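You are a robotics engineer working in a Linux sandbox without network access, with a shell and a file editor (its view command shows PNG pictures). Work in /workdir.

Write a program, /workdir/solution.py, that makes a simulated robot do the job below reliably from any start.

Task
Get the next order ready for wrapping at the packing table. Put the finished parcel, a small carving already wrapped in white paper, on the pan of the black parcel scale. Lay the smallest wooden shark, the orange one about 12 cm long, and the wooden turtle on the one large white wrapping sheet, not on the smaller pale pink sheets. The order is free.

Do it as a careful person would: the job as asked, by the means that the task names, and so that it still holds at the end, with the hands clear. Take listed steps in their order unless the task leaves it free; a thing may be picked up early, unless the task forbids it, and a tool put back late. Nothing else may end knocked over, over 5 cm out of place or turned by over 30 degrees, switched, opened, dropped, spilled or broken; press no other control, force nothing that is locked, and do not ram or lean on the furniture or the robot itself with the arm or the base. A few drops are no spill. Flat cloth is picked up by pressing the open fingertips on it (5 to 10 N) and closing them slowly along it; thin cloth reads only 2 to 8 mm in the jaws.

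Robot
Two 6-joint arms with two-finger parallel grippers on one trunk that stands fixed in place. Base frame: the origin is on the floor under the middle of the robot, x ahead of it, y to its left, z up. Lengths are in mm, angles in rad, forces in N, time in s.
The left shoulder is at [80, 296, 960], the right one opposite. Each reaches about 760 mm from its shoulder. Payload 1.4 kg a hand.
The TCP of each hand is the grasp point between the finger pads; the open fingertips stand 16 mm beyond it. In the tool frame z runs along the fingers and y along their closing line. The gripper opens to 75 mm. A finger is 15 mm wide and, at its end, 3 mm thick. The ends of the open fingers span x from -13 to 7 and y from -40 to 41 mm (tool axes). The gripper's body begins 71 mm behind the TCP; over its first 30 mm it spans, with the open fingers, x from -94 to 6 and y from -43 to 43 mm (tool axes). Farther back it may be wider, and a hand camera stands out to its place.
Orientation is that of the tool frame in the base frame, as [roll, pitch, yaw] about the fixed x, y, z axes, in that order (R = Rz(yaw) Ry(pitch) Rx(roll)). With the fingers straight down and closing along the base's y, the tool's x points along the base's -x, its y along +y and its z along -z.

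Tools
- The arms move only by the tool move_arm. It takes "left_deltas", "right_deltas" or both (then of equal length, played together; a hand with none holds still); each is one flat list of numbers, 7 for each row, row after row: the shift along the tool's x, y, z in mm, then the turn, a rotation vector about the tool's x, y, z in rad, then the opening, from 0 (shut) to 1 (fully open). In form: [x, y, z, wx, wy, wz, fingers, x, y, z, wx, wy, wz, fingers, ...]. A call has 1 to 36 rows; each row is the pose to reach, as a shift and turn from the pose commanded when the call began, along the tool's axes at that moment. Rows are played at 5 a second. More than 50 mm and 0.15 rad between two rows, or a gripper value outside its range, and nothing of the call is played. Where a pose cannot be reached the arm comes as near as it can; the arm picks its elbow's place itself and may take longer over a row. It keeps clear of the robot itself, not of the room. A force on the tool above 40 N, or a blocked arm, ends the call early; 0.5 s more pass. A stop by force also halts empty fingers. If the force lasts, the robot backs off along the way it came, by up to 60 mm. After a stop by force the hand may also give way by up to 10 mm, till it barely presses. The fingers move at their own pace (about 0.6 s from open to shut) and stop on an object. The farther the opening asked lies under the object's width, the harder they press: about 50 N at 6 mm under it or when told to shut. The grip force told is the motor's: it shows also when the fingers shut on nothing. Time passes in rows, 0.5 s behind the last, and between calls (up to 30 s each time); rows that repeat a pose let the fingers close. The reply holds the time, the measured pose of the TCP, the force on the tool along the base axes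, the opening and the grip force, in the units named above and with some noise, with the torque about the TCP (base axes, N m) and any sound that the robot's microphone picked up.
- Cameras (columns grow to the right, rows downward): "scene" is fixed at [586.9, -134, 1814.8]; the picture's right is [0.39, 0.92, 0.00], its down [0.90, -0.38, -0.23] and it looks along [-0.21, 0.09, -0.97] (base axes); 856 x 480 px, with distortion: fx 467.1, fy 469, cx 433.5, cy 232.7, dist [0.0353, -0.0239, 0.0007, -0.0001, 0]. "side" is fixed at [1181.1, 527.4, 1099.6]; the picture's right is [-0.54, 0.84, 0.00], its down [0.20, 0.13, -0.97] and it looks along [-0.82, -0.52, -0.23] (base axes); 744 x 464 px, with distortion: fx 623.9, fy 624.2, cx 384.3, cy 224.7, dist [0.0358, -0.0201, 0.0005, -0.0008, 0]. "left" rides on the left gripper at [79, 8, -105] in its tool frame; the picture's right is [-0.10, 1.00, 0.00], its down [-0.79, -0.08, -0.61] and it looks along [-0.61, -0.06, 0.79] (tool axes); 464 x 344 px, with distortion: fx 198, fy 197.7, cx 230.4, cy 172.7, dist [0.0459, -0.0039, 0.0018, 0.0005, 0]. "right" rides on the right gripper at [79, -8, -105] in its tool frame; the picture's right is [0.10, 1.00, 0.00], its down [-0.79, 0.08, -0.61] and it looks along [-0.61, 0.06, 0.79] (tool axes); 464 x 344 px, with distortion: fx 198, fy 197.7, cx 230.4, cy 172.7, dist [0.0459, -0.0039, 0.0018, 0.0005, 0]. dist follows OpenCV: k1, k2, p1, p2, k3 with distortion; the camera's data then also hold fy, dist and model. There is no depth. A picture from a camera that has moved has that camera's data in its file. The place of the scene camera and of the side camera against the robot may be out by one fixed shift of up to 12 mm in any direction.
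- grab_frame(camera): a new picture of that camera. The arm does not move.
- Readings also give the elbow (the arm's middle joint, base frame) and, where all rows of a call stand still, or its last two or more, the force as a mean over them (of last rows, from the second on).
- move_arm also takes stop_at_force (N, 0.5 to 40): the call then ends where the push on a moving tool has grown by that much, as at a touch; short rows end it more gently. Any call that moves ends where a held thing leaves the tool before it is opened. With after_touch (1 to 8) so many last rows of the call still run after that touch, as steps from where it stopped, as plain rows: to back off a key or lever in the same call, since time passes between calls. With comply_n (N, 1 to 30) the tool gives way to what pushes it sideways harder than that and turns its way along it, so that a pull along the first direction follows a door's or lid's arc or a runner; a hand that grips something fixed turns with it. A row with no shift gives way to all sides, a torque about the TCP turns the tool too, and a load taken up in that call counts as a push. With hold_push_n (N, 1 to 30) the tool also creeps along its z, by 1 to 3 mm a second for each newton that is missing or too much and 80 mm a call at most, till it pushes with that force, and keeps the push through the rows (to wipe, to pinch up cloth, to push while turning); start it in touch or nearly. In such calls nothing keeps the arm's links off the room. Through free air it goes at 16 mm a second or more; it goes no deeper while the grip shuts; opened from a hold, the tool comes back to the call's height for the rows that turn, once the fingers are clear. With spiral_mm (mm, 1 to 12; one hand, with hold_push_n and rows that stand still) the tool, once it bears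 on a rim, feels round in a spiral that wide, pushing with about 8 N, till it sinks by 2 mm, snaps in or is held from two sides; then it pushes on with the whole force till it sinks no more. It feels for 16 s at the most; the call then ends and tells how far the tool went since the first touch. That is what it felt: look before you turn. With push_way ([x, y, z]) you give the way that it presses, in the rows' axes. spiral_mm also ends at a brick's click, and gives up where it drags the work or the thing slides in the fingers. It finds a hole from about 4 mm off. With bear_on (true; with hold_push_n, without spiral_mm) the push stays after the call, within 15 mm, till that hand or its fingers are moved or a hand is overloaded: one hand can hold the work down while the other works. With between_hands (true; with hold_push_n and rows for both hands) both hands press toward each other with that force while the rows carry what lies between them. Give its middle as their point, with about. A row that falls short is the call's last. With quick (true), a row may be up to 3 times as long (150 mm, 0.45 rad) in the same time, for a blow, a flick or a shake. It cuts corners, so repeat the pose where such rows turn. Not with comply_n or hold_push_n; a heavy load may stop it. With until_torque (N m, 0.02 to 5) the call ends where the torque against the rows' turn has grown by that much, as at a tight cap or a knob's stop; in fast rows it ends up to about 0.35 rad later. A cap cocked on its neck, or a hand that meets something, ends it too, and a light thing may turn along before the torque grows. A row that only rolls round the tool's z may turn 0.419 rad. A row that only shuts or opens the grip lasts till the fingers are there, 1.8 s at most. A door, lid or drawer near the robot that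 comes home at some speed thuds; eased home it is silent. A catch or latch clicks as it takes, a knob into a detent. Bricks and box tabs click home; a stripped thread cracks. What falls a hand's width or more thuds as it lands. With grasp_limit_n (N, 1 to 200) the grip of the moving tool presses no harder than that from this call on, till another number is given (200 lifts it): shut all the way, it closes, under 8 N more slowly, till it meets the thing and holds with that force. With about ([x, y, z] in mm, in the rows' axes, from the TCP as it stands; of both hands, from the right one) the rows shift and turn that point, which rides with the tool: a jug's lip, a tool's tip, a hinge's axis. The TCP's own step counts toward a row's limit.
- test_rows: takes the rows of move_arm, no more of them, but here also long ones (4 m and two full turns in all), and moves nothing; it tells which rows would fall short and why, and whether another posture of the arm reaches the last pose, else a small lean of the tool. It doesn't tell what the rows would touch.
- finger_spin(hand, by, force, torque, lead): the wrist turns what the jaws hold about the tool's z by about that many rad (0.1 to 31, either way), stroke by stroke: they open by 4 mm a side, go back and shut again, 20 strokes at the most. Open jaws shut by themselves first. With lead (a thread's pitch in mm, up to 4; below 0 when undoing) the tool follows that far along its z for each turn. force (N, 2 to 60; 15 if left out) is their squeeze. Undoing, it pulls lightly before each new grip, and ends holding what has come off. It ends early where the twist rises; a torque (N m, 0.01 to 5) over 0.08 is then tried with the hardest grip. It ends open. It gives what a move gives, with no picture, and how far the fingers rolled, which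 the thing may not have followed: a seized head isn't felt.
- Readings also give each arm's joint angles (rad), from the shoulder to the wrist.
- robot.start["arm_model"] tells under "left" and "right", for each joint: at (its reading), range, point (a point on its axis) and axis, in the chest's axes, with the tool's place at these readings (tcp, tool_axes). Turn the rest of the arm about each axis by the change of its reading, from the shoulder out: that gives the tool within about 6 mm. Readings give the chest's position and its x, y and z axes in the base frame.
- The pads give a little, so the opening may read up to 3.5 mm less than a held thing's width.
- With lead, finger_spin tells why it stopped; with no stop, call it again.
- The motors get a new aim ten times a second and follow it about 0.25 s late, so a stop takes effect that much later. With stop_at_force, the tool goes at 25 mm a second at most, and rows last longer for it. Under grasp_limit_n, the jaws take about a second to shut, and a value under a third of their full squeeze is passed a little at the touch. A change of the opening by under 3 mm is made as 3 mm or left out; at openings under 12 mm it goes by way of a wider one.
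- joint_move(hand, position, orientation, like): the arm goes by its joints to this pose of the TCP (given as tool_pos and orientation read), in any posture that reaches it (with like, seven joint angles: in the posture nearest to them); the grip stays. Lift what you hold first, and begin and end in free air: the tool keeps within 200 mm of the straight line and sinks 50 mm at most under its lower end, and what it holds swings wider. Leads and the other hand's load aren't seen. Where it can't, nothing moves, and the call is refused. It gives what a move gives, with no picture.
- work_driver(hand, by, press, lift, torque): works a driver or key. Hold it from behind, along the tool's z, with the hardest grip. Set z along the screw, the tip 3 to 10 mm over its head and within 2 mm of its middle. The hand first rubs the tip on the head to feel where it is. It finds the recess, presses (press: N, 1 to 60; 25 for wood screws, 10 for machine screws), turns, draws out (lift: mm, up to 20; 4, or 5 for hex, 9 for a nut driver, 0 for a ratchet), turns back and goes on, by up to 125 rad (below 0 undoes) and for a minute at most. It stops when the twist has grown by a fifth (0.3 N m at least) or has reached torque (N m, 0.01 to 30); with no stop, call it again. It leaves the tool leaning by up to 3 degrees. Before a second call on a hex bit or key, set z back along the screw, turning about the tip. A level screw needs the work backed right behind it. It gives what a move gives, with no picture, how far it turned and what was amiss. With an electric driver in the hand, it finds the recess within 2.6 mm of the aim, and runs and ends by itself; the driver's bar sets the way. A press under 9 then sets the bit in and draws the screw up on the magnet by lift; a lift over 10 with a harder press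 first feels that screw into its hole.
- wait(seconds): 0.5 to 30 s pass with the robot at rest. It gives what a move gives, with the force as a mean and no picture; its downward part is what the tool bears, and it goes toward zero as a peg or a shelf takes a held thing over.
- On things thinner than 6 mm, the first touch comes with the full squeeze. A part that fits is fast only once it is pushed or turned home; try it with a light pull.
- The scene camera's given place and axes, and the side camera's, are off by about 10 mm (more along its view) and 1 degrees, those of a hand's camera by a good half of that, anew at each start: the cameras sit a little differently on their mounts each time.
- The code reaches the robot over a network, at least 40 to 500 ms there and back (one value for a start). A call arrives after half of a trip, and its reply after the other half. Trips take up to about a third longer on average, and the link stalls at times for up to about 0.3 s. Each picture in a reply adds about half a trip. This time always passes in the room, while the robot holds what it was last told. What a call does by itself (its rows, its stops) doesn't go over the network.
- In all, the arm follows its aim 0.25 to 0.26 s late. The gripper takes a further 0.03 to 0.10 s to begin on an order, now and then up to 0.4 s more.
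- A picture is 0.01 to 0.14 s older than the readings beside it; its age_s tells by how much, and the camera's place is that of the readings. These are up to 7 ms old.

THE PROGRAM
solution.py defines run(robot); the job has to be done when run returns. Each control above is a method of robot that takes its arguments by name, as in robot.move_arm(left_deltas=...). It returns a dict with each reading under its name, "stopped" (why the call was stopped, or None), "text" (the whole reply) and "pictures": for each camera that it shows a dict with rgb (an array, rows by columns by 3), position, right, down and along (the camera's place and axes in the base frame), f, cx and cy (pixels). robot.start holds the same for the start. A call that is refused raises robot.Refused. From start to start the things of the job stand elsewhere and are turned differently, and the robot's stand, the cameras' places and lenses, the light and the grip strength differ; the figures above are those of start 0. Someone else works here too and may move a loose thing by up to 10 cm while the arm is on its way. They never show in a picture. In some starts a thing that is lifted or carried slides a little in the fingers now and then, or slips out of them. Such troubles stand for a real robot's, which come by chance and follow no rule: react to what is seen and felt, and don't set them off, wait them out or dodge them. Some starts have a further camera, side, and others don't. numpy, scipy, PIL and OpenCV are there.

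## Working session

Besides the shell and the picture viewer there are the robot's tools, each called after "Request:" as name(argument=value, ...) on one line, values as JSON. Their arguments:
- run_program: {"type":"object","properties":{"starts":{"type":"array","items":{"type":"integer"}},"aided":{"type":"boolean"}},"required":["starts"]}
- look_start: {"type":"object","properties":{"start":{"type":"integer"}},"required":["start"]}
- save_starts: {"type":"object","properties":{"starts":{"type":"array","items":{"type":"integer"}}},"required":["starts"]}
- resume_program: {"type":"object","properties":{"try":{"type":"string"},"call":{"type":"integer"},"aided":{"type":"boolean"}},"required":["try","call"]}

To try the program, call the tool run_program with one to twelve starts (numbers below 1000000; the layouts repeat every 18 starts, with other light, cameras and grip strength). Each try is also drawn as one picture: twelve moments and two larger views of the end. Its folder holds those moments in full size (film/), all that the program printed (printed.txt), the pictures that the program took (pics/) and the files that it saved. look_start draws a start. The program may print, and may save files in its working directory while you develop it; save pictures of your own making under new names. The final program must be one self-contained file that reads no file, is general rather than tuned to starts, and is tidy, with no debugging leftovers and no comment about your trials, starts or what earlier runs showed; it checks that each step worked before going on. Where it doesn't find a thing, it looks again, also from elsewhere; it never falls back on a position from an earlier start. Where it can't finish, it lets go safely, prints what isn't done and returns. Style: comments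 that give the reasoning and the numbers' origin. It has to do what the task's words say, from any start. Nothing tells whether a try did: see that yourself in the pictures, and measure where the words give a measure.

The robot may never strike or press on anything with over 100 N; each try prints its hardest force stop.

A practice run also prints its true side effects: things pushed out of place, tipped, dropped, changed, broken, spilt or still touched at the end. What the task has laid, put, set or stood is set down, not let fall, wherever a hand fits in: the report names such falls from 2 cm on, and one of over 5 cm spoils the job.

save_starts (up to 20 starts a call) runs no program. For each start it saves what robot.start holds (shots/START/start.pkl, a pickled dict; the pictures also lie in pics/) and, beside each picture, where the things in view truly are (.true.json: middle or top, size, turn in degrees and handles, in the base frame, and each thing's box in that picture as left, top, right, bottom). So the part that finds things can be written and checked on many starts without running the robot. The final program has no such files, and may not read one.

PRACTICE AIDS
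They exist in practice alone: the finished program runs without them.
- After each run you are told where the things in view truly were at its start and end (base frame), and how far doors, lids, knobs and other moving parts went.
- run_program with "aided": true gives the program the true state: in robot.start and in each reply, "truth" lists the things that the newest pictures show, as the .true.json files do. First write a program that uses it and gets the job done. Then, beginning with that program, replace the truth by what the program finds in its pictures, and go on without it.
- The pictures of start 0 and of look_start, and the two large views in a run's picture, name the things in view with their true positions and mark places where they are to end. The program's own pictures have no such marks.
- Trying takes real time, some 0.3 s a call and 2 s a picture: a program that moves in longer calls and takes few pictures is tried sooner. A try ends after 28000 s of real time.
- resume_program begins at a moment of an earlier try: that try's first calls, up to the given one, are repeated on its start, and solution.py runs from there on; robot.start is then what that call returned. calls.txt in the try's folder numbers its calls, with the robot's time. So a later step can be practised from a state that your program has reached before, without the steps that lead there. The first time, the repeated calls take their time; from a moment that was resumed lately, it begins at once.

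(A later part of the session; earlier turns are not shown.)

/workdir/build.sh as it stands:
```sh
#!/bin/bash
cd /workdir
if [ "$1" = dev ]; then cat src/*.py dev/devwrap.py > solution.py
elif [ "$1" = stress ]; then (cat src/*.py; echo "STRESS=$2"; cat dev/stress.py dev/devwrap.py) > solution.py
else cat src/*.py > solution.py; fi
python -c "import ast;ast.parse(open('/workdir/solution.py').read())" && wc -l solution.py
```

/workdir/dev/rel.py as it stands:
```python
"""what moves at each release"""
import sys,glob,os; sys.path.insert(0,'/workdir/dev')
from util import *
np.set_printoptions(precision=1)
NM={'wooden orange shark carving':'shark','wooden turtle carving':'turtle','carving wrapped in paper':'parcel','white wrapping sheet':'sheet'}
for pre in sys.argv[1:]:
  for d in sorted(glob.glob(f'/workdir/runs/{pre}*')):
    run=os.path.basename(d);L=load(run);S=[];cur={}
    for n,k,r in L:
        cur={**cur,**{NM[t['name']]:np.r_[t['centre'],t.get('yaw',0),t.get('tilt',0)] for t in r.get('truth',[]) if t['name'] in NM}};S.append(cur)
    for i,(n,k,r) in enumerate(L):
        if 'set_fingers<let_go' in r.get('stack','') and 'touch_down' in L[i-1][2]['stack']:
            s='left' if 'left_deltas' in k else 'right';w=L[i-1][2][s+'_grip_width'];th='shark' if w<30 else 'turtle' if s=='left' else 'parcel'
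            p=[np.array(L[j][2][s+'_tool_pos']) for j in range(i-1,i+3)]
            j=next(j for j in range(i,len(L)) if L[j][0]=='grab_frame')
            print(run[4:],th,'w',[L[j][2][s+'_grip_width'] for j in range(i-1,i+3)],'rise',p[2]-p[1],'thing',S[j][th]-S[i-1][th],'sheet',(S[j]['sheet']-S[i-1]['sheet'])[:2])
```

Request:
run_program(starts=[131,201,205,204], aided=true)

```text
start 131: the program ran to its end; ended at 239 s after 163 calls; force stops 0; side effects: none; picture: runs/025_start131/film.png
truly, at the start (base frame, mm): carving wrapped in paper middle [662.0, -203.0, 766.0], turned -32.0 degrees; parcel scale pan top [447.0, -250.0, 767.0], turned -90.0 degrees; wooden orange shark carving middle [412.0, 379.0, 768.0], turned -110.0 degrees; white wrapping sheet middle [565.0, 99.0, 750.0], its own corners [[414.0, 298.0, 750.0], [448.0, -124.0, 750.0], [685.0, -107.0, 750.0], [717.0, 320.0, 751.0]], 100% lying open; wooden turtle carving middle [410.0, 525.0, 762.0], turned -90.0 degrees; parcel scale tare button middle [343.0, -305.0, 764.0], slid to -0.0 (shut 0.0, open 2.0); parcel scale middle [430.0, -250.0, 757.0], turned -90.0 degrees; large sealed carton middle [656.0, -547.0, 885.0], turned -86.0 degrees; wooden pale shark carving middle [652.0, 402.0, 781.0], turned 18.0 degrees; wooden humpback whale carving middle [666.0, 379.0, 769.0], turned 19.0 degrees
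truly, at the end (base frame, mm): carving wrapped in paper middle [451.0, -249.0, 783.0], turned 0.0 degrees; parcel scale pan top [447.0, -250.0, 767.0], turned -90.0 degrees; wooden orange shark carving middle [518.0, 0.0, 768.0], turned 133.0 degrees; white wrapping sheet middle [564.0, 94.0, 750.0], its own corners [[412.0, 292.0, 750.0], [448.0, -129.0, 750.0], [685.0, -111.0, 750.0], [715.0, 316.0, 751.0]], 100% lying open; wooden turtle carving middle [512.0, 155.0, 762.0], turned 76.0 degrees; parcel scale tare button middle [343.0, -305.0, 764.0], slid to -0.0 (shut 0.0, open 2.0); parcel scale middle [430.0, -250.0, 757.0], turned -90.0 degrees; large sealed carton middle [656.0, -547.0, 885.0], turned -86.0 degrees
truly, parts that move: parcel scale tare button slides from 0 (shut) to 2 (open) mm: -0 at the start, -0 to -0 on the way, -0 at the end; tall table carton front long flap turns from 0 (shut) to 110 (open) degrees: -0 at the start, -0 to -0 on the way, -0 at the end; tall table carton second short flap turns from 0 (shut) to 110 (open) degrees: -0 at the start, -0 to -0 on the way, -0 at the end; tall table carton first short flap turns from 0 (shut) to 110 (open) degrees: -0 at the start, -0 to -0 on the way, -0 at the end; flat table carton front long flap turns from 0 (shut) to 110 (open) degrees: -0 at the start, -0 to -0 on the way, -0 at the end; tall table carton back long flap turns from 0 (shut) to 110 (open) degrees: -0 at the start, -0 to -0 on the way, -0 at the end; flat table carton second short flap turns from 0 (shut) to 110 (open) degrees: -0 at the start, -0 to -0 on the way, -0 at the end
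turtle: it slipped out of the fingers
Done: the parcel is on the scale, the shark and the turtle are on the white sheet.

start 201: the program ran to its end; ended at 254 s after 154 calls; force stops 0; side effects: none; picture: runs/025_start201/film.png
truly, at the start (base frame, mm): carving wrapped in paper middle [635.0, -240.0, 766.0], turned 179.0 degrees; parcel scale pan top [447.0, -300.0, 767.0], turned -90.0 degrees; wooden orange shark carving middle [468.0, 316.0, 768.0], turned 167.0 degrees; white wrapping sheet middle [565.0, 49.0, 750.0], its own corners [[414.0, 248.0, 750.0], [448.0, -174.0, 750.0], [685.0, -157.0, 750.0], [717.0, 270.0, 751.0]], 100% lying open; wooden turtle carving middle [563.0, 519.0, 762.0], turned -128.0 degrees; parcel scale tare button middle [343.0, -355.0, 764.0], slid to -0.0 (shut 0.0, open 2.0); parcel scale middle [430.0, -300.0, 757.0], turned -90.0 degrees; wooden pale shark carving middle [652.0, 352.0, 781.0], turned 18.0 degrees; wooden humpback whale carving middle [666.0, 329.0, 769.0], turned 19.0 degrees; wooden dark shark carving middle [675.0, 387.0, 764.0], turned 7.0 degrees; large sealed carton middle [656.0, -597.0, 885.0], turned -86.0 degrees
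truly, at the end (base frame, mm): carving wrapped in paper middle [449.0, -296.0, 783.0], turned -179.0 degrees; parcel scale pan top [447.0, -300.0, 767.0], turned -90.0 degrees; wooden orange shark carving middle [518.0, -28.0, 768.0], turned 133.0 degrees; white wrapping sheet middle [565.0, 44.0, 750.0], its own corners [[416.0, 245.0, 750.0], [444.0, -177.0, 750.0], [682.0, -163.0, 750.0], [719.0, 263.0, 751.0]], 100% lying open; wooden turtle carving middle [515.0, 148.0, 762.0], turned 146.0 degrees; parcel scale tare button middle [343.0, -355.0, 764.0], slid to -0.0 (shut 0.0, open 2.0); parcel scale middle [430.0, -300.0, 757.0], turned -90.0 degrees
truly, parts that move: parcel scale tare button slides from 0 (shut) to 2 (open) mm: -0 at the start, -0 to -0 on the way, -0 at the end; tall table carton front long flap turns from 0 (shut) to 110 (open) degrees: -0 at the start, -0 to -0 on the way, -0 at the end; tall table carton first short flap turns from 0 (shut) to 110 (open) degrees: -0 at the start, -0 to -0 on the way, -0 at the end; tall table carton back long flap turns from 0 (shut) to 110 (open) degrees: -0 at the start, -0 to -0 on the way, -0 at the end; flat table carton front long flap turns from 0 (shut) to 110 (open) degrees: -0 at the start, -0 to -0 on the way, -0 at the end; flat table carton second short flap turns from 0 (shut) to 110 (open) degrees: -0 at the start, -0 to -0 on the way, -0 at the end; deep floor carton second short flap turns from 0 (shut) to 112 (open) degrees: 112 at the start, 112 to 112 on the way, 112 at the end
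Done: the parcel is on the scale, the shark and the turtle are on the white sheet.

start 205: the program ran to its end; ended at 249 s after 139 calls; force stops 0; side effects: none; picture: runs/025_start205/film.png
truly, at the start (base frame, mm): carving wrapped in paper middle [620.0, -237.0, 766.0], turned 130.0 degrees; parcel scale pan top [447.0, -300.0, 767.0], turned -90.0 degrees; wooden orange shark carving middle [434.0, 315.0, 768.0], turned -151.0 degrees; white wrapping sheet middle [565.0, 49.0, 750.0], its own corners [[414.0, 248.0, 750.0], [448.0, -174.0, 750.0], [685.0, -157.0, 750.0], [717.0, 270.0, 751.0]], 100% lying open; wooden turtle carving middle [557.0, 518.0, 762.0], turned 42.0 degrees; parcel scale tare button middle [343.0, -355.0, 764.0], slid to -0.0 (shut 0.0, open 2.0); parcel scale middle [430.0, -300.0, 757.0], turned -90.0 degrees; large sealed carton middle [656.0, -597.0, 885.0], turned -86.0 degrees
truly, at the end (base frame, mm): carving wrapped in paper middle [445.0, -305.0, 782.0], turned 178.0 degrees; parcel scale pan top [447.0, -300.0, 767.0], turned -90.0 degrees; wooden orange shark carving middle [519.0, -11.0, 768.0], turned 153.0 degrees; white wrapping sheet middle [565.0, 49.0, 750.0], its own corners [[414.0, 248.0, 750.0], [448.0, -174.0, 750.0], [685.0, -157.0, 750.0], [717.0, 270.0, 751.0]], 100% lying open; wooden turtle carving middle [513.0, 116.0, 762.0], turned -57.0 degrees; parcel scale tare button middle [343.0, -355.0, 764.0], slid to -0.0 (shut 0.0, open 2.0); parcel scale middle [430.0, -300.0, 757.0], turned -90.0 degrees
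truly, parts that move: parcel scale tare button slides from 0 (shut) to 2 (open) mm: -0 at the start, -0 to -0 on the way, -0 at the end; tall table carton front long flap turns from 0 (shut) to 110 (open) degrees: -0 at the start, -0 to -0 on the way, -0 at the end; tall table carton second short flap turns from 0 (shut) to 110 (open) degrees: -0 at the start, -0 to -0 on the way, -0 at the end; tall table carton first short flap turns from 0 (shut) to 110 (open) degrees: -0 at the start, -0 to -0 on the way, -0 at the end; flat table carton front long flap turns from 0 (shut) to 110 (open) degrees: -0 at the start, -0 to -0 on the way, -0 at the end; tall table carton back long flap turns from 0 (shut) to 110 (open) degrees: -0 at the start, -0 to -0 on the way, -0 at the end; deep floor carton second short flap turns from 0 (shut) to 112 (open) degrees: 112 at the start, 112 to 112 on the way, 112 at the end
Done: the parcel is on the scale, the shark and the turtle are on the white sheet.

start 204: the program ran to its end; ended at 250 s after 151 calls; force stops 0; side effects: none; picture: runs/025_start204/film.png
truly, at the start (base frame, mm): carving wrapped in paper middle [591.0, -298.0, 766.0], turned 176.0 degrees; parcel scale pan top [397.0, -300.0, 767.0], turned -90.0 degrees; wooden orange shark carving middle [416.0, 316.0, 768.0], turned -177.0 degrees; white wrapping sheet middle [515.0, 49.0, 750.0], its own corners [[364.0, 248.0, 750.0], [398.0, -174.0, 750.0], [635.0, -157.0, 750.0], [667.0, 270.0, 751.0]], 100% lying open; wooden turtle carving middle [380.0, 442.0, 762.0], turned -6.0 degrees; parcel scale tare button middle [293.0, -355.0, 764.0], slid to -0.0 (shut 0.0, open 2.0); parcel scale middle [380.0, -300.0, 757.0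], turned -90.0 degrees; wooden humpback whale carving middle [616.0, 329.0, 769.0], turned 19.0 degrees; wooden pale shark carving middle [602.0, 352.0, 781.0], turned 18.0 degrees; large sealed carton middle [606.0, -597.0, 885.0], turned -86.0 degrees; wooden dark shark carving middle [625.0, 387.0, 764.0], turned 7.0 degrees
truly, at the end (base frame, mm): carving wrapped in paper middle [400.0, -300.0, 783.0], turned -179.0 degrees; parcel scale pan top [397.0, -300.0, 767.0], turned -90.0 degrees; wooden orange shark carving middle [479.0, 3.0, 768.0], turned -100.0 degrees; white wrapping sheet middle [513.0, 49.0, 750.0], its own corners [[362.0, 248.0, 750.0], [395.0, -174.0, 750.0], [632.0, -157.0, 750.0], [665.0, 270.0, 751.0]], 100% lying open; wooden turtle carving middle [468.0, 144.0, 762.0], turned 31.0 degrees; parcel scale tare button middle [293.0, -355.0, 764.0], slid to -0.0 (shut 0.0, open 2.0); parcel scale middle [380.0, -300.0, 757.0], turned -90.0 degrees; large sealed carton middle [606.0, -597.0, 885.0], turned -86.0 degrees
truly, parts that move: parcel scale tare button slides from 0 (shut) to 2 (open) mm: -0 at the start, -0 to -0 on the way, -0 at the end; tall table carton front long flap turns from 0 (shut) to 110 (open) degrees: -0 at the start, -0 to -0 on the way, -0 at the end; tall table carton second short flap turns from 0 (shut) to 110 (open) degrees: -0 at the start, -0 to -0 on the way, -0 at the end; tall table carton first short flap turns from 0 (shut) to 110 (open) degrees: -0 at the start, -0 to -0 on the way, -0 at the end; tall table carton back long flap turns from 0 (shut) to 110 (open) degrees: -0 at the start, -0 to -0 on the way, -0 at the end; flat table carton second short flap turns from 0 (shut) to 110 (open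) degrees: -0 at the start, -0 to -0 on the way, -0 at the end; flat table carton front long flap turns from 0 (shut) to 110 (open) degrees: -0 at the start, -0 to -0 on the way, -0 at the end
parcel: it is no longer where it was
Done: the parcel is on the scale, the shark and the turtle are on the white sheet.
```

```bash
cd /workdir; python dev/rel.py 025; python dev/track.py 025
```

```text
start131 parcel w [49.6, 57.6, 57.6, 73.6] rise [ 1.8 -0.2 10.1] thing [-1.  0. -2.  0.  2.] sheet [0. 0.]
start131 shark w [21.8, 29.8, 29.8, 45.8] rise [-2.2  0.8  3.8] thing [-2.  0. -2. -1.  2.] sheet [-3. -4.]
start131 turtle w [45.1, 53.1, 53.1, 69.1] rise [0.6 0.7 2.9] thing [ 0.  0. -5.  2. -9.] sheet [0. 0.]
start201 parcel w [49.6, 57.5, 57.5, 73.5] rise [ 1.4 -0.2  7.8] thing [0. 0. 0. 0. 0.] sheet [0. 0.]
start201 shark w [21.6, 29.6, 29.6, 45.8] rise [-1.9  0.2  5.5] thing [-1. -2. -1.  1.  2.] sheet [-2. -3.]
start201 turtle w [45.1, 53.1, 53.1, 69.3] rise [ 0.7 -1.   6.7] thing [ 0.  0. -3.  0. -4.] sheet [0. 0.]
start204 shark w [22.3, 30.2, 30.2, 46.3] rise [-1.4  0.4  2.3] thing [ 0. -2. -2.  1. -6.] sheet [-2.  0.]
start204 turtle w [45.5, 53.5, 53.5, 69.5] rise [-2.1  0.3  2.7] thing [ 0.  0. -2.  1. -2.] sheet [0. 0.]
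start204 parcel w [49.6, 57.6, 57.6, 73.6] rise [ 4.3 -0.5 10.8] thing [ 0.  0. -1. -1.  1.] sheet [0. 0.]
start205 parcel w [49.9, 57.9, 57.9, 73.9] rise [ 2.1 -0.5  9.7] thing [ 0.  0. -2.  0. -3.] sheet [0. 0.]
start205 shark w [22.4, 30.4, 30.4, 46.4] rise [0.3 0.5 5.7] thing [0. 0. 0. 0. 2.] sheet [0. 0.]
start205 turtle w [45.4, 53.4, 53.4, 69.4] rise [0.  0.9 4. ] thing [ 0.  0. -2.  0. -2.] sheet [0. 0.]
025_start131 high {'parcel': 45, 'shark': 39, 'turtle': 36} pan miss [4 1] sheet [-1 -5] scale [0 0] 
    #112 turtle fell [407, 523, 782, -90, 2]->[410, 528, 762, -89, 3]
025_start201 high {'parcel': 48, 'shark': 40, 'turtle': 35} pan miss [2 4] sheet [ 0 -5] scale [0 0]
025_start204 high {'parcel': 50, 'shark': 37, 'turtle': 31} pan miss [3 0] sheet [-2  0] scale [0 0] 
    #16 parcel moved [591, -298, 766, 176, 0]->[656, -277, 766, 177, 0]
025_start205 high {'parcel': 53, 'shark': 37, 'turtle': 40} pan miss [-2 -5] sheet [0 0] scale [0 0]
```

```bash
cd /workdir; cat runs/0{13,14,15,16,17,18,19,20,21,23,24,25}_*/printed.txt | grep -v TEST | sed 's/[0-9]\+ mm wide.*//' | sort | uniq -c | sort -rn; ./build.sh; cp solution.py dev/final_v2.py; python -m pyflakes solution.py 2>&1 | head; grep -n -i -E 'start [0-9]|trial|debug|earlier run|TODO|open\(' solution.py; diff dev/final_v1.py solution.py
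```

```text
     59 Done: the parcel is on the scale, the shark and the turtle are on the white sheet.
     14 looking round: it is out of reach
     13 turtle: it slipped out of the fingers
      9 parcel: it is no longer where it was
      8 turtle: it is no longer where it was
      5 stop the hand's camera doesn't show it
      5 retry the hand's camera doesn't show it
      5 parcel: it slipped out of the fingers
      1 shark: it slipped out of the fingers
      1 retry the fingers came down on something
      1 parcel: the grip is 
      1 parcel: the fingers came down on something
      1 parcel: it is out of reach
      1 parcel: it doesn't lie still
      1 Not done: the parcel is not in its place
1248 solution.py
python3.13: No module named pyflakes
844a845,853
>     def lift_off(self):
>         """Swings the arm up by 2 degrees about its shoulder, of which friction swallows about two thirds.
> 
>         On a straight way up the shoulder would stick while the elbow draws the hand back over the table.
>         """
>         reach = self.reading.at - self.shoulder
>         swing = turn(2 * DEG * unit(np.cross(reach, UP)))
>         self.play([Pose(self.shoulder + swing @ reach, swing @ self.reading.axes)] * 2)
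> 
1021c1030
< TRIES = 6                         # for each thing
---
> TRIES = 10                        # for each thing, since it may slip several times in a row
1095c1104
<             expected = table.where(thing)
---
>             expected, slant = table.where(thing), arm.slant
1103,1105c1112,1115
<             off, turned = (seen.at - expected.at) * [1, 1, 0], abs(wrap(seen.yaw - expected.yaw))
<             if number == 0 and thing is not PARCEL and np.linalg.norm(off) < 30:
<                 table.shift = table.shift + off    # far from the scale, the camera's error is a little different
---
>             off, turned = seen.at - expected.at, abs(wrap(seen.yaw - expected.yaw))
>             tilted = np.linalg.norm(turn_of(slant.T @ arm.slant))
>             if number == 0 and thing is not PARCEL and np.linalg.norm(off[:2]) < 30:
>                 table.shift = table.shift + off * [1, 1, 0]    # far from the scale, the camera's error differs a bit
1107,1108c1117,1120
<             # The joints' play alone makes two looks differ by up to 15 mm.
<             if number > 0 and np.linalg.norm(off) < 6 * (number + 1) and turned < 6 * DEG:
---
>             # Two looks have to agree, since one may catch a fold for an edge.  The joints'
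>             # play alone can make them differ by 15 mm and 4 degrees, so the bounds widen.
>             room = number + 1
>             if number > 0 and np.linalg.norm(off) < 6 * room and tilted < 2 * DEG * room and turned < 6 * DEG:
1179c1191,1194
<             arm.set_fingers(min(1.0, (arm.width + 20) / 75))               # no wider, for the tips may touch the sheet
---
>             # A tip that rests on the sheet drags it along, so the fingers open wide only once they are off it.
>             arm.set_fingers(min(1.0, (arm.width + 8) / 75))
>             arm.lift_off()
>             arm.opening = min(1.0, (arm.width + 16) / 75)
```

```bash
cd /workdir; grep -l -E "out of reach|Not done|lie still" runs/0{13,14,15,16,17,18,19,20,21,23,24,25}_*/printed.txt; tail -5 solution.py; grep -c "_LOG\|STRESS" solution.py
```

```text
runs/015_start103/printed.txt
runs/016_start26/printed.txt
            job.recover()
    if waiting:
        print("Not done:", ", ".join(f"the {thing.name} is not in its place" for thing in waiting))
    else:
        print("Done: the parcel is on the scale, the shark and the turtle are on the white sheet.")
0
```

Request:
run_program(starts=[300,301,302,303,304,305,306,307,308])

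```text
start 300: the program ran to its end; ended at 191 s after 137 calls; force stops 0; side effects: none; picture: runs/026_start300/film.png
truly, at the start (base frame, mm): carving wrapped in paper middle [577.0, -217.0, 766.0], turned 162.0 degrees; parcel scale pan top [397.0, -300.0, 767.0], turned -90.0 degrees; wooden orange shark carving middle [379.0, 341.0, 768.0], turned 21.0 degrees; white wrapping sheet middle [515.0, 49.0, 750.0], its own corners [[364.0, 248.0, 750.0], [398.0, -174.0, 750.0], [635.0, -157.0, 750.0], [667.0, 270.0, 751.0]], 100% lying open; wooden turtle carving middle [348.0, 461.0, 762.0], turned -4.0 degrees; parcel scale tare button middle [293.0, -355.0, 764.0], slid to -0.0 (shut 0.0, open 2.0); parcel scale middle [380.0, -300.0, 757.0], turned -90.0 degrees; wooden pale shark carving middle [602.0, 352.0, 781.0], turned 18.0 degrees; wooden humpback whale carving middle [616.0, 329.0, 769.0], turned 19.0 degrees; large sealed carton middle [606.0, -597.0, 885.0], turned -86.0 degrees; wooden dark shark carving middle [625.0, 387.0, 764.0], turned 7.0 degrees
truly, at the end (base frame, mm): carving wrapped in paper middle [394.0, -301.0, 782.0], turned 89.0 degrees; parcel scale pan top [397.0, -300.0, 767.0], turned -90.0 degrees; wooden orange shark carving middle [473.0, -35.0, 768.0], turned -73.0 degrees; white wrapping sheet middle [515.0, 50.0, 750.0], its own corners [[364.0, 249.0, 750.0], [397.0, -173.0, 750.0], [634.0, -156.0, 750.0], [667.0, 271.0, 751.0]], 100% lying open; wooden turtle carving middle [467.0, 104.0, 762.0], turned 14.0 degrees; parcel scale tare button middle [293.0, -355.0, 764.0], slid to -0.0 (shut 0.0, open 2.0); parcel scale middle [380.0, -300.0, 757.0], turned -90.0 degrees; large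 sealed carton middle [606.0, -597.0, 885.0], turned -86.0 degrees
truly, parts that move: parcel scale tare button slides from 0 (shut) to 2 (open) mm: -0 at the start, -0 to -0 on the way, -0 at the end; tall table carton front long flap turns from 0 (shut) to 110 (open) degrees: -0 at the start, -0 to -0 on the way, -0 at the end; tall table carton second short flap turns from 0 (shut) to 110 (open) degrees: -0 at the start, -0 to -0 on the way, -0 at the end; tall table carton first short flap turns from 0 (shut) to 110 (open) degrees: -0 at the start, -0 to -0 on the way, -0 at the end; flat table carton front long flap turns from 0 (shut) to 110 (open) degrees: -0 at the start, -0 to -0 on the way, -0 at the end; tall table carton back long flap turns from 0 (shut) to 110 (open) degrees: -0 at the start, -0 to -0 on the way, -0 at the end; flat table carton second short flap turns from 0 (shut) to 110 (open) degrees: -0 at the start, -0 to -0 on the way, -0 at the end; deep floor carton second short flap turns from 0 (shut) to 112 (open) degrees: 112 at the start, 112 to 112 on the way, 112 at the end
Done: the parcel is on the scale, the shark and the turtle are on the white sheet.

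start 301: the program ran to its end; ended at 254 s after 153 calls; force stops 0; side effects: none; picture: runs/026_start301/film.png
truly, at the start (base frame, mm): carving wrapped in paper middle [641.0, -248.0, 766.0], turned -51.0 degrees; parcel scale pan top [447.0, -300.0, 767.0], turned -90.0 degrees; wooden orange shark carving middle [456.0, 342.0, 768.0], turned -24.0 degrees; white wrapping sheet middle [565.0, 49.0, 750.0], its own corners [[414.0, 248.0, 750.0], [448.0, -174.0, 750.0], [685.0, -157.0, 750.0], [717.0, 270.0, 751.0]], 100% lying open; wooden turtle carving middle [471.0, 529.0, 762.0], turned -71.0 degrees; parcel scale tare button middle [343.0, -355.0, 764.0], slid to -0.0 (shut 0.0, open 2.0); parcel scale middle [430.0, -300.0, 757.0], turned -90.0 degrees; wooden pale shark carving middle [652.0, 352.0, 781.0], turned 18.0 degrees; wooden humpback whale carving middle [666.0, 329.0, 769.0], turned 19.0 degrees; large sealed carton middle [656.0, -597.0, 885.0], turned -86.0 degrees; wooden dark shark carving middle [675.0, 387.0, 764.0], turned 7.0 degrees
truly, at the end (base frame, mm): carving wrapped in paper middle [444.0, -300.0, 782.0], turned 0.0 degrees; parcel scale pan top [447.0, -300.0, 767.0], turned -90.0 degrees; wooden orange shark carving middle [529.0, 12.0, 768.0], turned -62.0 degrees; white wrapping sheet middle [565.0, 48.0, 750.0], its own corners [[414.0, 247.0, 750.0], [448.0, -175.0, 750.0], [685.0, -158.0, 750.0], [717.0, 270.0, 751.0]], 100% lying open; wooden turtle carving middle [527.0, 163.0, 762.0], turned 72.0 degrees; parcel scale tare button middle [343.0, -355.0, 764.0], slid to -0.0 (shut 0.0, open 2.0); parcel scale middle [430.0, -300.0, 757.0], turned -90.0 degrees
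truly, parts that move: parcel scale tare button slides from 0 (shut) to 2 (open) mm: -0 at the start, -0 to -0 on the way, -0 at the end; tall table carton front long flap turns from 0 (shut) to 110 (open) degrees: -0 at the start, -0 to -0 on the way, -0 at the end; tall table carton second short flap turns from 0 (shut) to 110 (open) degrees: -0 at the start, -0 to -0 on the way, -0 at the end; tall table carton first short flap turns from 0 (shut) to 110 (open) degrees: -0 at the start, -0 to -0 on the way, -0 at the end; flat table carton front long flap turns from 0 (shut) to 110 (open) degrees: -0 at the start, -0 to -0 on the way, -0 at the end; flat table carton second short flap turns from 0 (shut) to 110 (open) degrees: -0 at the start, -0 to -0 on the way, -0 at the end; tall table carton back long flap turns from 0 (shut) to 110 (open) degrees: -0 at the start, -0 to -0 on the way, -0 at the end
Done: the parcel is on the scale, the shark and the turtle are on the white sheet.

start 302: the program ran to its end; ended at 209 s after 135 calls; force stops 0; side effects: none; picture: runs/026_start302/film.png
truly, at the start (base frame, mm): carving wrapped in paper middle [627.0, -222.0, 766.0], turned 163.0 degrees; parcel scale pan top [397.0, -300.0, 767.0], turned -90.0 degrees; wooden orange shark carving middle [369.0, 357.0, 768.0], turned 18.0 degrees; white wrapping sheet middle [515.0, 49.0, 750.0], its own corners [[364.0, 248.0, 750.0], [398.0, -174.0, 750.0], [635.0, -157.0, 750.0], [667.0, 270.0, 751.0]], 100% lying open; wooden turtle carving middle [415.0, 502.0, 762.0], turned 71.0 degrees; parcel scale tare button middle [293.0, -355.0, 764.0], slid to -0.0 (shut 0.0, open 2.0); parcel scale middle [380.0, -300.0, 757.0], turned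 -90.0 degrees; wooden pale shark carving middle [602.0, 352.0, 781.0], turned 18.0 degrees; wooden humpback whale carving middle [616.0, 329.0, 769.0], turned 19.0 degrees; large sealed carton middle [606.0, -597.0, 885.0], turned -86.0 degrees; wooden dark shark carving middle [625.0, 387.0, 764.0], turned 7.0 degrees
truly, at the end (base frame, mm): carving wrapped in paper middle [395.0, -302.0, 782.0], turned 89.0 degrees; parcel scale pan top [397.0, -300.0, 767.0], turned -90.0 degrees; wooden orange shark carving middle [464.0, -10.0, 768.0], turned 81.0 degrees; white wrapping sheet middle [515.0, 49.0, 750.0], its own corners [[364.0, 248.0, 750.0], [397.0, -174.0, 750.0], [634.0, -158.0, 750.0], [667.0, 270.0, 751.0]], 100% lying open; wooden turtle carving middle [458.0, 147.0, 762.0], turned 83.0 degrees; parcel scale tare button middle [293.0, -355.0, 764.0], slid to -0.0 (shut 0.0, open 2.0); parcel scale middle [380.0, -300.0, 757.0], turned -90.0 degrees; large sealed carton middle [606.0, -597.0, 885.0], turned -86.0 degrees
truly, parts that move: parcel scale tare button slides from 0 (shut) to 2 (open) mm: -0 at the start, -0 to -0 on the way, -0 at the end; tall table carton front long flap turns from 0 (shut) to 110 (open) degrees: -0 at the start, -0 to -0 on the way, -0 at the end; tall table carton second short flap turns from 0 (shut) to 110 (open) degrees: -0 at the start, -0 to -0 on the way, -0 at the end; tall table carton first short flap turns from 0 (shut) to 110 (open) degrees: -0 at the start, -0 to -0 on the way, -0 at the end; flat table carton front long flap turns from 0 (shut) to 110 (open) degrees: -0 at the start, -0 to -0 on the way, -0 at the end; flat table carton second short flap turns from 0 (shut) to 110 (open) degrees: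 -0 at the start, -0 to -0 on the way, -0 at the end; tall table carton back long flap turns from 0 (shut) to 110 (open) degrees: -0 at the start, -0 to -0 on the way, -0 at the end
Done: the parcel is on the scale, the shark and the turtle are on the white sheet.

start 303: the program ran to its end; ended at 234 s after 133 calls; force stops 0; side effects: none; picture: runs/026_start303/film.png
truly, at the start (base frame, mm): carving wrapped in paper middle [568.0, -299.0, 766.0], turned -92.0 degrees; parcel scale pan top [397.0, -300.0, 767.0], turned -90.0 degrees; wooden orange shark carving middle [362.0, 366.0, 768.0], turned 175.0 degrees; white wrapping sheet middle [515.0, 49.0, 750.0], its own corners [[364.0, 248.0, 750.0], [398.0, -174.0, 750.0], [635.0, -157.0, 750.0], [667.0, 270.0, 751.0]], 100% lying open; wooden turtle carving middle [384.0, 499.0, 762.0], turned 62.0 degrees; parcel scale tare button middle [293.0, -355.0, 764.0], slid to -0.0 (shut 0.0, open 2.0); parcel scale middle [380.0, -300.0, 757.0], turned -90.0 degrees; wooden pale shark carving middle [602.0, 352.0, 781.0], turned 18.0 degrees; wooden humpback whale carving middle [616.0, 329.0, 769.0], turned 19.0 degrees; large sealed carton middle [606.0, -597.0, 885.0], turned -86.0 degrees; wooden dark shark carving middle [625.0, 387.0, 764.0], turned 7.0 degrees
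truly, at the end (base frame, mm): carving wrapped in paper middle [400.0, -298.0, 783.0], turned 0.0 degrees; parcel scale pan top [397.0, -300.0, 767.0], turned -90.0 degrees; wooden orange shark carving middle [469.0, -9.0, 768.0], turned -106.0 degrees; white wrapping sheet middle [515.0, 49.0, 750.0], its own corners [[364.0, 248.0, 750.0], [398.0, -174.0, 750.0], [635.0, -157.0, 750.0], [667.0, 270.0, 751.0]], 100% lying open; wooden turtle carving middle [475.0, 125.0, 762.0], turned 11.0 degrees; parcel scale tare button middle [293.0, -355.0, 764.0], slid to -0.0 (shut 0.0, open 2.0); parcel scale middle [380.0, -300.0, 757.0], turned -90.0 degrees; large sealed carton middle [606.0, -597.0, 885.0], turned -86.0 degrees
truly, parts that move: parcel scale tare button slides from 0 (shut) to 2 (open) mm: -0 at the start, -0 to -0 on the way, -0 at the end; tall table carton front long flap turns from 0 (shut) to 110 (open) degrees: -0 at the start, -0 to -0 on the way, -0 at the end; tall table carton second short flap turns from 0 (shut) to 110 (open) degrees: -0 at the start, -0 to -0 on the way, -0 at the end; tall table carton first short flap turns from 0 (shut) to 110 (open) degrees: -0 at the start, -0 to -0 on the way, -0 at the end; tall table carton back long flap turns from 0 (shut) to 110 (open) degrees: -0 at the start, -0 to -0 on the way, -0 at the end; flat table carton second short flap turns from 0 (shut) to 110 (open) degrees: -0 at the start, -0 to -0 on the way, -0 at the end; flat table carton front long flap turns from 0 (shut) to 110 (open) degrees: -0 at the start, -0 to -0 on the way, -0 at the end
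Done: the parcel is on the scale, the shark and the turtle are on the white sheet.

start 304: the program ran to its end; ended at 246 s after 145 calls; force stops 0; side effects: none; picture: runs/026_start304/film.png
truly, at the start (base frame, mm): carving wrapped in paper middle [569.0, -237.0, 766.0], turned 136.0 degrees; parcel scale pan top [397.0, -300.0, 767.0], turned -90.0 degrees; wooden orange shark carving middle [368.0, 306.0, 768.0], turned -1.0 degrees; white wrapping sheet middle [515.0, 49.0, 750.0], its own corners [[364.0, 248.0, 750.0], [398.0, -174.0, 750.0], [635.0, -157.0, 750.0], [667.0, 270.0, 751.0]], 100% lying open; wooden turtle carving middle [382.0, 467.0, 762.0], turned -32.0 degrees; parcel scale tare button middle [293.0, -355.0, 764.0], slid to -0.0 (shut 0.0, open 2.0); parcel scale middle [380.0, -300.0, 757.0], turned -90.0 degrees; large sealed carton middle [606.0, -597.0, 885.0], turned -86.0 degrees; wooden humpback whale carving middle [616.0, 329.0, 769.0], turned 19.0 degrees; wooden pale shark carving middle [602.0, 352.0, 781.0], turned 18.0 degrees
truly, at the end (base frame, mm): carving wrapped in paper middle [400.0, -298.0, 783.0], turned 180.0 degrees; parcel scale pan top [397.0, -300.0, 767.0], turned -90.0 degrees; wooden orange shark carving middle [457.0, -2.0, 768.0], turned 79.0 degrees; white wrapping sheet middle [515.0, 49.0, 750.0], its own corners [[364.0, 248.0, 750.0], [398.0, -174.0, 750.0], [635.0, -157.0, 750.0], [667.0, 270.0, 751.0]], 100% lying open; wooden turtle carving middle [467.0, 142.0, 762.0], turned 3.0 degrees; parcel scale tare button middle [293.0, -355.0, 764.0], slid to -0.0 (shut 0.0, open 2.0); parcel scale middle [380.0, -300.0, 757.0], turned -90.0 degrees; large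 sealed carton middle [606.0, -597.0, 885.0], turned -86.0 degrees
truly, parts that move: parcel scale tare button slides from 0 (shut) to 2 (open) mm: -0 at the start, -0 to -0 on the way, -0 at the end; tall table carton front long flap turns from 0 (shut) to 110 (open) degrees: -0 at the start, -0 to -0 on the way, -0 at the end; tall table carton first short flap turns from 0 (shut) to 110 (open) degrees: -0 at the start, -0 to -0 on the way, -0 at the end; flat table carton front long flap turns from 0 (shut) to 110 (open) degrees: -0 at the start, -0 to -0 on the way, -0 at the end; tall table carton back long flap turns from 0 (shut) to 110 (open) degrees: -0 at the start, -0 to -0 on the way, -0 at the end; flat table carton second short flap turns from 0 (shut) to 110 (open) degrees: -0 at the start, -0 to -0 on the way, -0 at the end
turtle: it is no longer where it was
Done: the parcel is on the scale, the shark and the turtle are on the white sheet.

start 305: the program ran to its end; ended at 367 s after 190 calls; force stops 0; side effects: none; picture: runs/026_start305/film.png
truly, at the start (base frame, mm): carving wrapped in paper middle [665.0, -262.0, 766.0], turned -175.0 degrees; parcel scale pan top [447.0, -300.0, 767.0], turned -90.0 degrees; wooden orange shark carving middle [400.0, 387.0, 768.0], turned 77.0 degrees; white wrapping sheet middle [565.0, 49.0, 750.0], its own corners [[414.0, 248.0, 750.0], [448.0, -174.0, 750.0], [685.0, -157.0, 750.0], [717.0, 270.0, 751.0]], 100% lying open; wooden turtle carving middle [438.0, 530.0, 762.0], turned -38.0 degrees; parcel scale tare button middle [343.0, -355.0, 764.0], slid to -0.0 (shut 0.0, open 2.0); parcel scale middle [430.0, -300.0, 757.0], turned -90.0 degrees; wooden pale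 shark carving middle [652.0, 352.0, 781.0], turned 18.0 degrees; wooden humpback whale carving middle [666.0, 329.0, 769.0], turned 19.0 degrees; large sealed carton middle [656.0, -597.0, 885.0], turned -86.0 degrees; wooden dark shark carving middle [675.0, 387.0, 764.0], turned 7.0 degrees
truly, at the end (base frame, mm): carving wrapped in paper middle [446.0, -294.0, 782.0], turned -178.0 degrees; parcel scale pan top [447.0, -300.0, 767.0], turned -90.0 degrees; wooden orange shark carving middle [527.0, 16.0, 768.0], turned -58.0 degrees; white wrapping sheet middle [567.0, 49.0, 750.0], its own corners [[420.0, 250.0, 750.0], [445.0, -172.0, 750.0], [682.0, -160.0, 750.0], [723.0, 266.0, 751.0]], 100% lying open; wooden turtle carving middle [539.0, 165.0, 762.0], turned -90.0 degrees; parcel scale tare button middle [343.0, -355.0, 764.0], slid to -0.0 (shut 0.0, open 2.0); parcel scale middle [430.0, -300.0, 757.0], turned -90.0 degrees
truly, parts that move: parcel scale tare button slides from 0 (shut) to 2 (open) mm: -0 at the start, -0 to -0 on the way, -0 at the end; tall table carton front long flap turns from 0 (shut) to 110 (open) degrees: -0 at the start, -0 to -0 on the way, -0 at the end; tall table carton second short flap turns from 0 (shut) to 110 (open) degrees: -0 at the start, -0 to -0 on the way, -0 at the end; tall table carton first short flap turns from 0 (shut) to 110 (open) degrees: -0 at the start, -0 to -0 on the way, -0 at the end; tall table carton back long flap turns from 0 (shut) to 110 (open) degrees: -0 at the start, -0 to -0 on the way, -0 at the end; flat table carton second short flap turns from 0 (shut) to 110 (open) degrees: -0 at the start, -0 to -0 on the way, -0 at the end; flat table carton front long flap turns from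 0 (shut) to 110 (open) degrees: -0 at the start, -0 to -0 on the way, -0 at the end
parcel: it is no longer where it was
parcel: no grip can be reached
parcel: no grip can be reached
parcel: it is not to be seen
Done: the parcel is on the scale, the shark and the turtle are on the white sheet.

start 306: the program ran to its end; ended at 194 s after 131 calls; force stops 0; side effects: none; picture: runs/026_start306/film.png
truly, at the start (base frame, mm): carving wrapped in paper middle [634.0, -265.0, 766.0], turned 22.0 degrees; parcel scale pan top [447.0, -300.0, 767.0], turned -90.0 degrees; wooden orange shark carving middle [451.0, 328.0, 768.0], turned 2.0 degrees; white wrapping sheet middle [565.0, 49.0, 750.0], its own corners [[414.0, 248.0, 750.0], [448.0, -174.0, 750.0], [685.0, -157.0, 750.0], [717.0, 270.0, 751.0]], 100% lying open; wooden turtle carving middle [448.0, 418.0, 762.0], turned 173.0 degrees; parcel scale tare button middle [343.0, -355.0, 764.0], slid to -0.0 (shut 0.0, open 2.0); parcel scale middle [430.0, -300.0, 757.0], turned -90.0 degrees; wooden pale shark carving middle [652.0, 352.0, 781.0], turned 18.0 degrees; wooden humpback whale carving middle [666.0, 329.0, 769.0], turned 19.0 degrees; large sealed carton middle [656.0, -597.0, 885.0], turned -86.0 degrees; wooden dark shark carving middle [675.0, 387.0, 764.0], turned 7.0 degrees
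truly, at the end (base frame, mm): carving wrapped in paper middle [446.0, -292.0, 782.0], turned -91.0 degrees; parcel scale pan top [447.0, -300.0, 767.0], turned -90.0 degrees; wooden orange shark carving middle [495.0, 79.0, 768.0], turned 76.0 degrees; white wrapping sheet middle [565.0, 49.0, 750.0], its own corners [[415.0, 248.0, 750.0], [447.0, -174.0, 750.0], [684.0, -158.0, 750.0], [718.0, 269.0, 751.0]], 100% lying open; wooden turtle carving middle [592.0, 168.0, 762.0], turned 162.0 degrees; parcel scale tare button middle [343.0, -355.0, 764.0], slid to -0.0 (shut 0.0, open 2.0); parcel scale middle [430.0, -300.0, 757.0], turned -90.0 degrees
truly, parts that move: parcel scale tare button slides from 0 (shut) to 2 (open) mm: -0 at the start, -0 to -0 on the way, -0 at the end; tall table carton front long flap turns from 0 (shut) to 110 (open) degrees: -0 at the start, -0 to -0 on the way, -0 at the end; tall table carton second short flap turns from 0 (shut) to 110 (open) degrees: -0 at the start, -0 to -0 on the way, -0 at the end; tall table carton first short flap turns from 0 (shut) to 110 (open) degrees: -0 at the start, -0 to -0 on the way, -0 at the end; tall table carton back long flap turns from 0 (shut) to 110 (open) degrees: -0 at the start, -0 to -0 on the way, -0 at the end; flat table carton second short flap turns from 0 (shut) to 110 (open) degrees: -0 at the start, -0 to -0 on the way, -0 at the end; flat table carton front long flap turns from 0 (shut) to 110 (open) degrees: -0 at the start, -0 to -0 on the way, -0 at the end
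Done: the parcel is on the scale, the shark and the turtle are on the white sheet.

start 307: the program ran to its end; ended at 319 s after 178 calls; force stops 0; side effects: none; picture: runs/026_start307/film.png
truly, at the start (base frame, mm): carving wrapped in paper middle [642.0, -261.0, 766.0], turned -169.0 degrees; parcel scale pan top [397.0, -300.0, 767.0], turned -90.0 degrees; wooden orange shark carving middle [401.0, 328.0, 768.0], turned 2.0 degrees; white wrapping sheet middle [515.0, 49.0, 750.0], its own corners [[364.0, 248.0, 750.0], [398.0, -174.0, 750.0], [635.0, -157.0, 750.0], [667.0, 270.0, 751.0]], 100% lying open; wooden turtle carving middle [409.0, 421.0, 762.0], turned -18.0 degrees; parcel scale tare button middle [293.0, -355.0, 764.0], slid to -0.0 (shut 0.0, open 2.0); parcel scale middle [380.0, -300.0, 757.0], turned -90.0 degrees; wooden humpback whale carving middle [616.0, 329.0, 769.0], turned 19.0 degrees; wooden pale shark carving middle [602.0, 352.0, 781.0], turned 18.0 degrees; large sealed carton middle [606.0, -597.0, 885.0], turned -86.0 degrees; wooden dark shark carving middle [625.0, 387.0, 764.0], turned 7.0 degrees
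truly, at the end (base frame, mm): carving wrapped in paper middle [400.0, -297.0, 783.0], turned 179.0 degrees; parcel scale pan top [397.0, -300.0, 767.0], turned -90.0 degrees; wooden orange shark carving middle [473.0, 23.0, 768.0], turned 81.0 degrees; white wrapping sheet middle [515.0, 49.0, 750.0], its own corners [[364.0, 248.0, 750.0], [397.0, -174.0, 750.0], [634.0, -157.0, 750.0], [667.0, 270.0, 751.0]], 100% lying open; wooden turtle carving middle [522.0, 175.0, 762.0], turned 77.0 degrees; parcel scale tare button middle [293.0, -355.0, 764.0], slid to -0.0 (shut 0.0, open 2.0); parcel scale middle [380.0, -300.0, 757.0], turned -90.0 degrees; large sealed carton middle [606.0, -597.0, 885.0], turned -86.0 degrees
truly, parts that move: parcel scale tare button slides from 0 (shut) to 2 (open) mm: -0 at the start, -0 to -0 on the way, -0 at the end; tall table carton front long flap turns from 0 (shut) to 110 (open) degrees: -0 at the start, -0 to -0 on the way, -0 at the end; tall table carton back long flap turns from 0 (shut) to 110 (open) degrees: -0 at the start, -0 to -0 on the way, -0 at the end; flat table carton front long flap turns from 0 (shut) to 110 (open) degrees: -0 at the start, -0 to -0 on the way, -0 at the end; flat table carton second short flap turns from 0 (shut) to 110 (open) degrees: -0 at the start, -0 to -0 on the way, -0 at the end; flat table carton back long flap turns from 0 (shut) to 110 (open) degrees: -0 at the start, -0 to -0 on the way, -0 at the end; tall table carton second short flap turns from 0 (shut) to 110 (open) degrees: -0 at the start, -0 to -0 on the way, -0 at the end
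Done: the parcel is on the scale, the shark and the turtle are on the white sheet.

start 308: the program ran to its end; ended at 209 s after 133 calls; force stops 0; side effects: none; picture: runs/026_start308/film.png
truly, at the start (base frame, mm): carving wrapped in paper middle [610.0, -335.0, 766.0], turned 151.0 degrees; parcel scale pan top [397.0, -300.0, 767.0], turned -90.0 degrees; wooden orange shark carving middle [402.0, 343.0, 768.0], turned 119.0 degrees; white wrapping sheet middle [515.0, 49.0, 750.0], its own corners [[364.0, 248.0, 750.0], [398.0, -174.0, 750.0], [635.0, -157.0, 750.0], [667.0, 270.0, 751.0]], 100% lying open; wooden turtle carving middle [370.0, 485.0, 762.0], turned -169.0 degrees; parcel scale tare button middle [293.0, -355.0, 764.0], slid to -0.0 (shut 0.0, open 2.0); parcel scale middle [380.0, -300.0, 757.0], turned -90.0 degrees; wooden humpback whale carving middle [616.0, 329.0, 769.0], turned 19.0 degrees; wooden pale shark carving middle [602.0, 352.0, 781.0], turned 18.0 degrees; large sealed carton middle [606.0, -597.0, 885.0], turned -86.0 degrees; wooden dark shark carving middle [625.0, 387.0, 764.0], turned 7.0 degrees
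truly, at the end (base frame, mm): carving wrapped in paper middle [395.0, -298.0, 782.0], turned 180.0 degrees; parcel scale pan top [397.0, -300.0, 767.0], turned -90.0 degrees; wooden orange shark carving middle [466.0, -3.0, 768.0], turned 76.0 degrees; white wrapping sheet middle [515.0, 49.0, 750.0], its own corners [[364.0, 248.0, 750.0], [398.0, -174.0, 750.0], [635.0, -157.0, 750.0], [667.0, 270.0, 751.0]], 100% lying open; wooden turtle carving middle [467.0, 130.0, 762.0], turned 165.0 degrees; parcel scale tare button middle [293.0, -355.0, 764.0], slid to -0.0 (shut 0.0, open 2.0); parcel scale middle [380.0, -300.0, 757.0], turned -90.0 degrees; large sealed carton middle [606.0, -597.0, 885.0], turned -86.0 degrees
truly, parts that move: parcel scale tare button slides from 0 (shut) to 2 (open) mm: -0 at the start, -0 to -0 on the way, -0 at the end; tall table carton front long flap turns from 0 (shut) to 110 (open) degrees: -0 at the start, -0 to -0 on the way, -0 at the end; tall table carton second short flap turns from 0 (shut) to 110 (open) degrees: -0 at the start, -0 to -0 on the way, -0 at the end; tall table carton first short flap turns from 0 (shut) to 110 (open) degrees: -0 at the start, -0 to -0 on the way, -0 at the end; tall table carton back long flap turns from 0 (shut) to 110 (open) degrees: -0 at the start, -0 to -0 on the way, -0 at the end; flat table carton second short flap turns from 0 (shut) to 110 (open) degrees: -0 at the start, -0 to -0 on the way, -0 at the end; flat table carton front long flap turns from 0 (shut) to 110 (open) degrees: -0 at the start, -0 to -0 on the way, -0 at the end
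Done: the parcel is on the scale, the shark and the turtle are on the white sheet.
```

```bash
cd /workdir; ls; ls runs | tail -15; cmp solution.py dev/final_v2.py && echo same; wc -l solution.py; cat runs/026_start305/printed.txt; ls runs/026_start305 runs/026_start305/pics | head -100
```

```text
build.sh
dev
pics
runs
shots
solution.py
src
src_v1
src_v2
src_v3
src_v4
src_v5
start0
024_start204
024_start205
025_start131
025_start201
025_start204
025_start205
026_start300
026_start301
026_start302
026_start303
026_start304
026_start305
026_start306
026_start307
026_start308
same
1248 solution.py
parcel: it is no longer where it was
parcel: no grip can be reached
parcel: no grip can be reached
parcel: it is not to be seen
Done: the parcel is on the scale, the shark and the turtle are on the white sheet.
runs/026_start305:
calls.txt
film
film.png
pics
printed.txt
solution.py

runs/026_start305/pics:
000_left.json
000_left.png
000_right.json
000_right.png
000_scene.json
000_scene.png
000_side.json
000_side.png
005_scene.json
005_scene.png
009_right.json
009_right.png
013_right.json
013_right.png
017_right.json
017_right.png
019_right.json
019_right.png
021_right.json
021_right.png
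027_scene.json
027_scene.png
031_left.json
031_left.png
033_left.json
033_left.png
036_left.json
036_left.png
039_left.json
039_left.png
081_scene.json
081_scene.png
086_left.json
086_left.png
089_left.json
089_left.png
091_left.json
091_left.png
094_left.json
094_left.png
132_scene.json
132_scene.png
135_right.json
135_right.png
139_scene.json
139_scene.png
142_right.json
142_right.png
146_scene.json
146_scene.png
149_left.json
149_left.png
153_left.json
153_left.png
157_left.json
157_left.png
160_right.json
160_right.png
164_right.json
164_right.png
168_right.json
168_right.png
176_right.json
176_right.png
179_scene.json
179_scene.png
182_right.json
182_right.png
185_right.json
185_right.png
188_right.json
188_right.png
190_right.json
190_right.png
193_right.json
193_right.png
225_scene.json
225_scene.png
```

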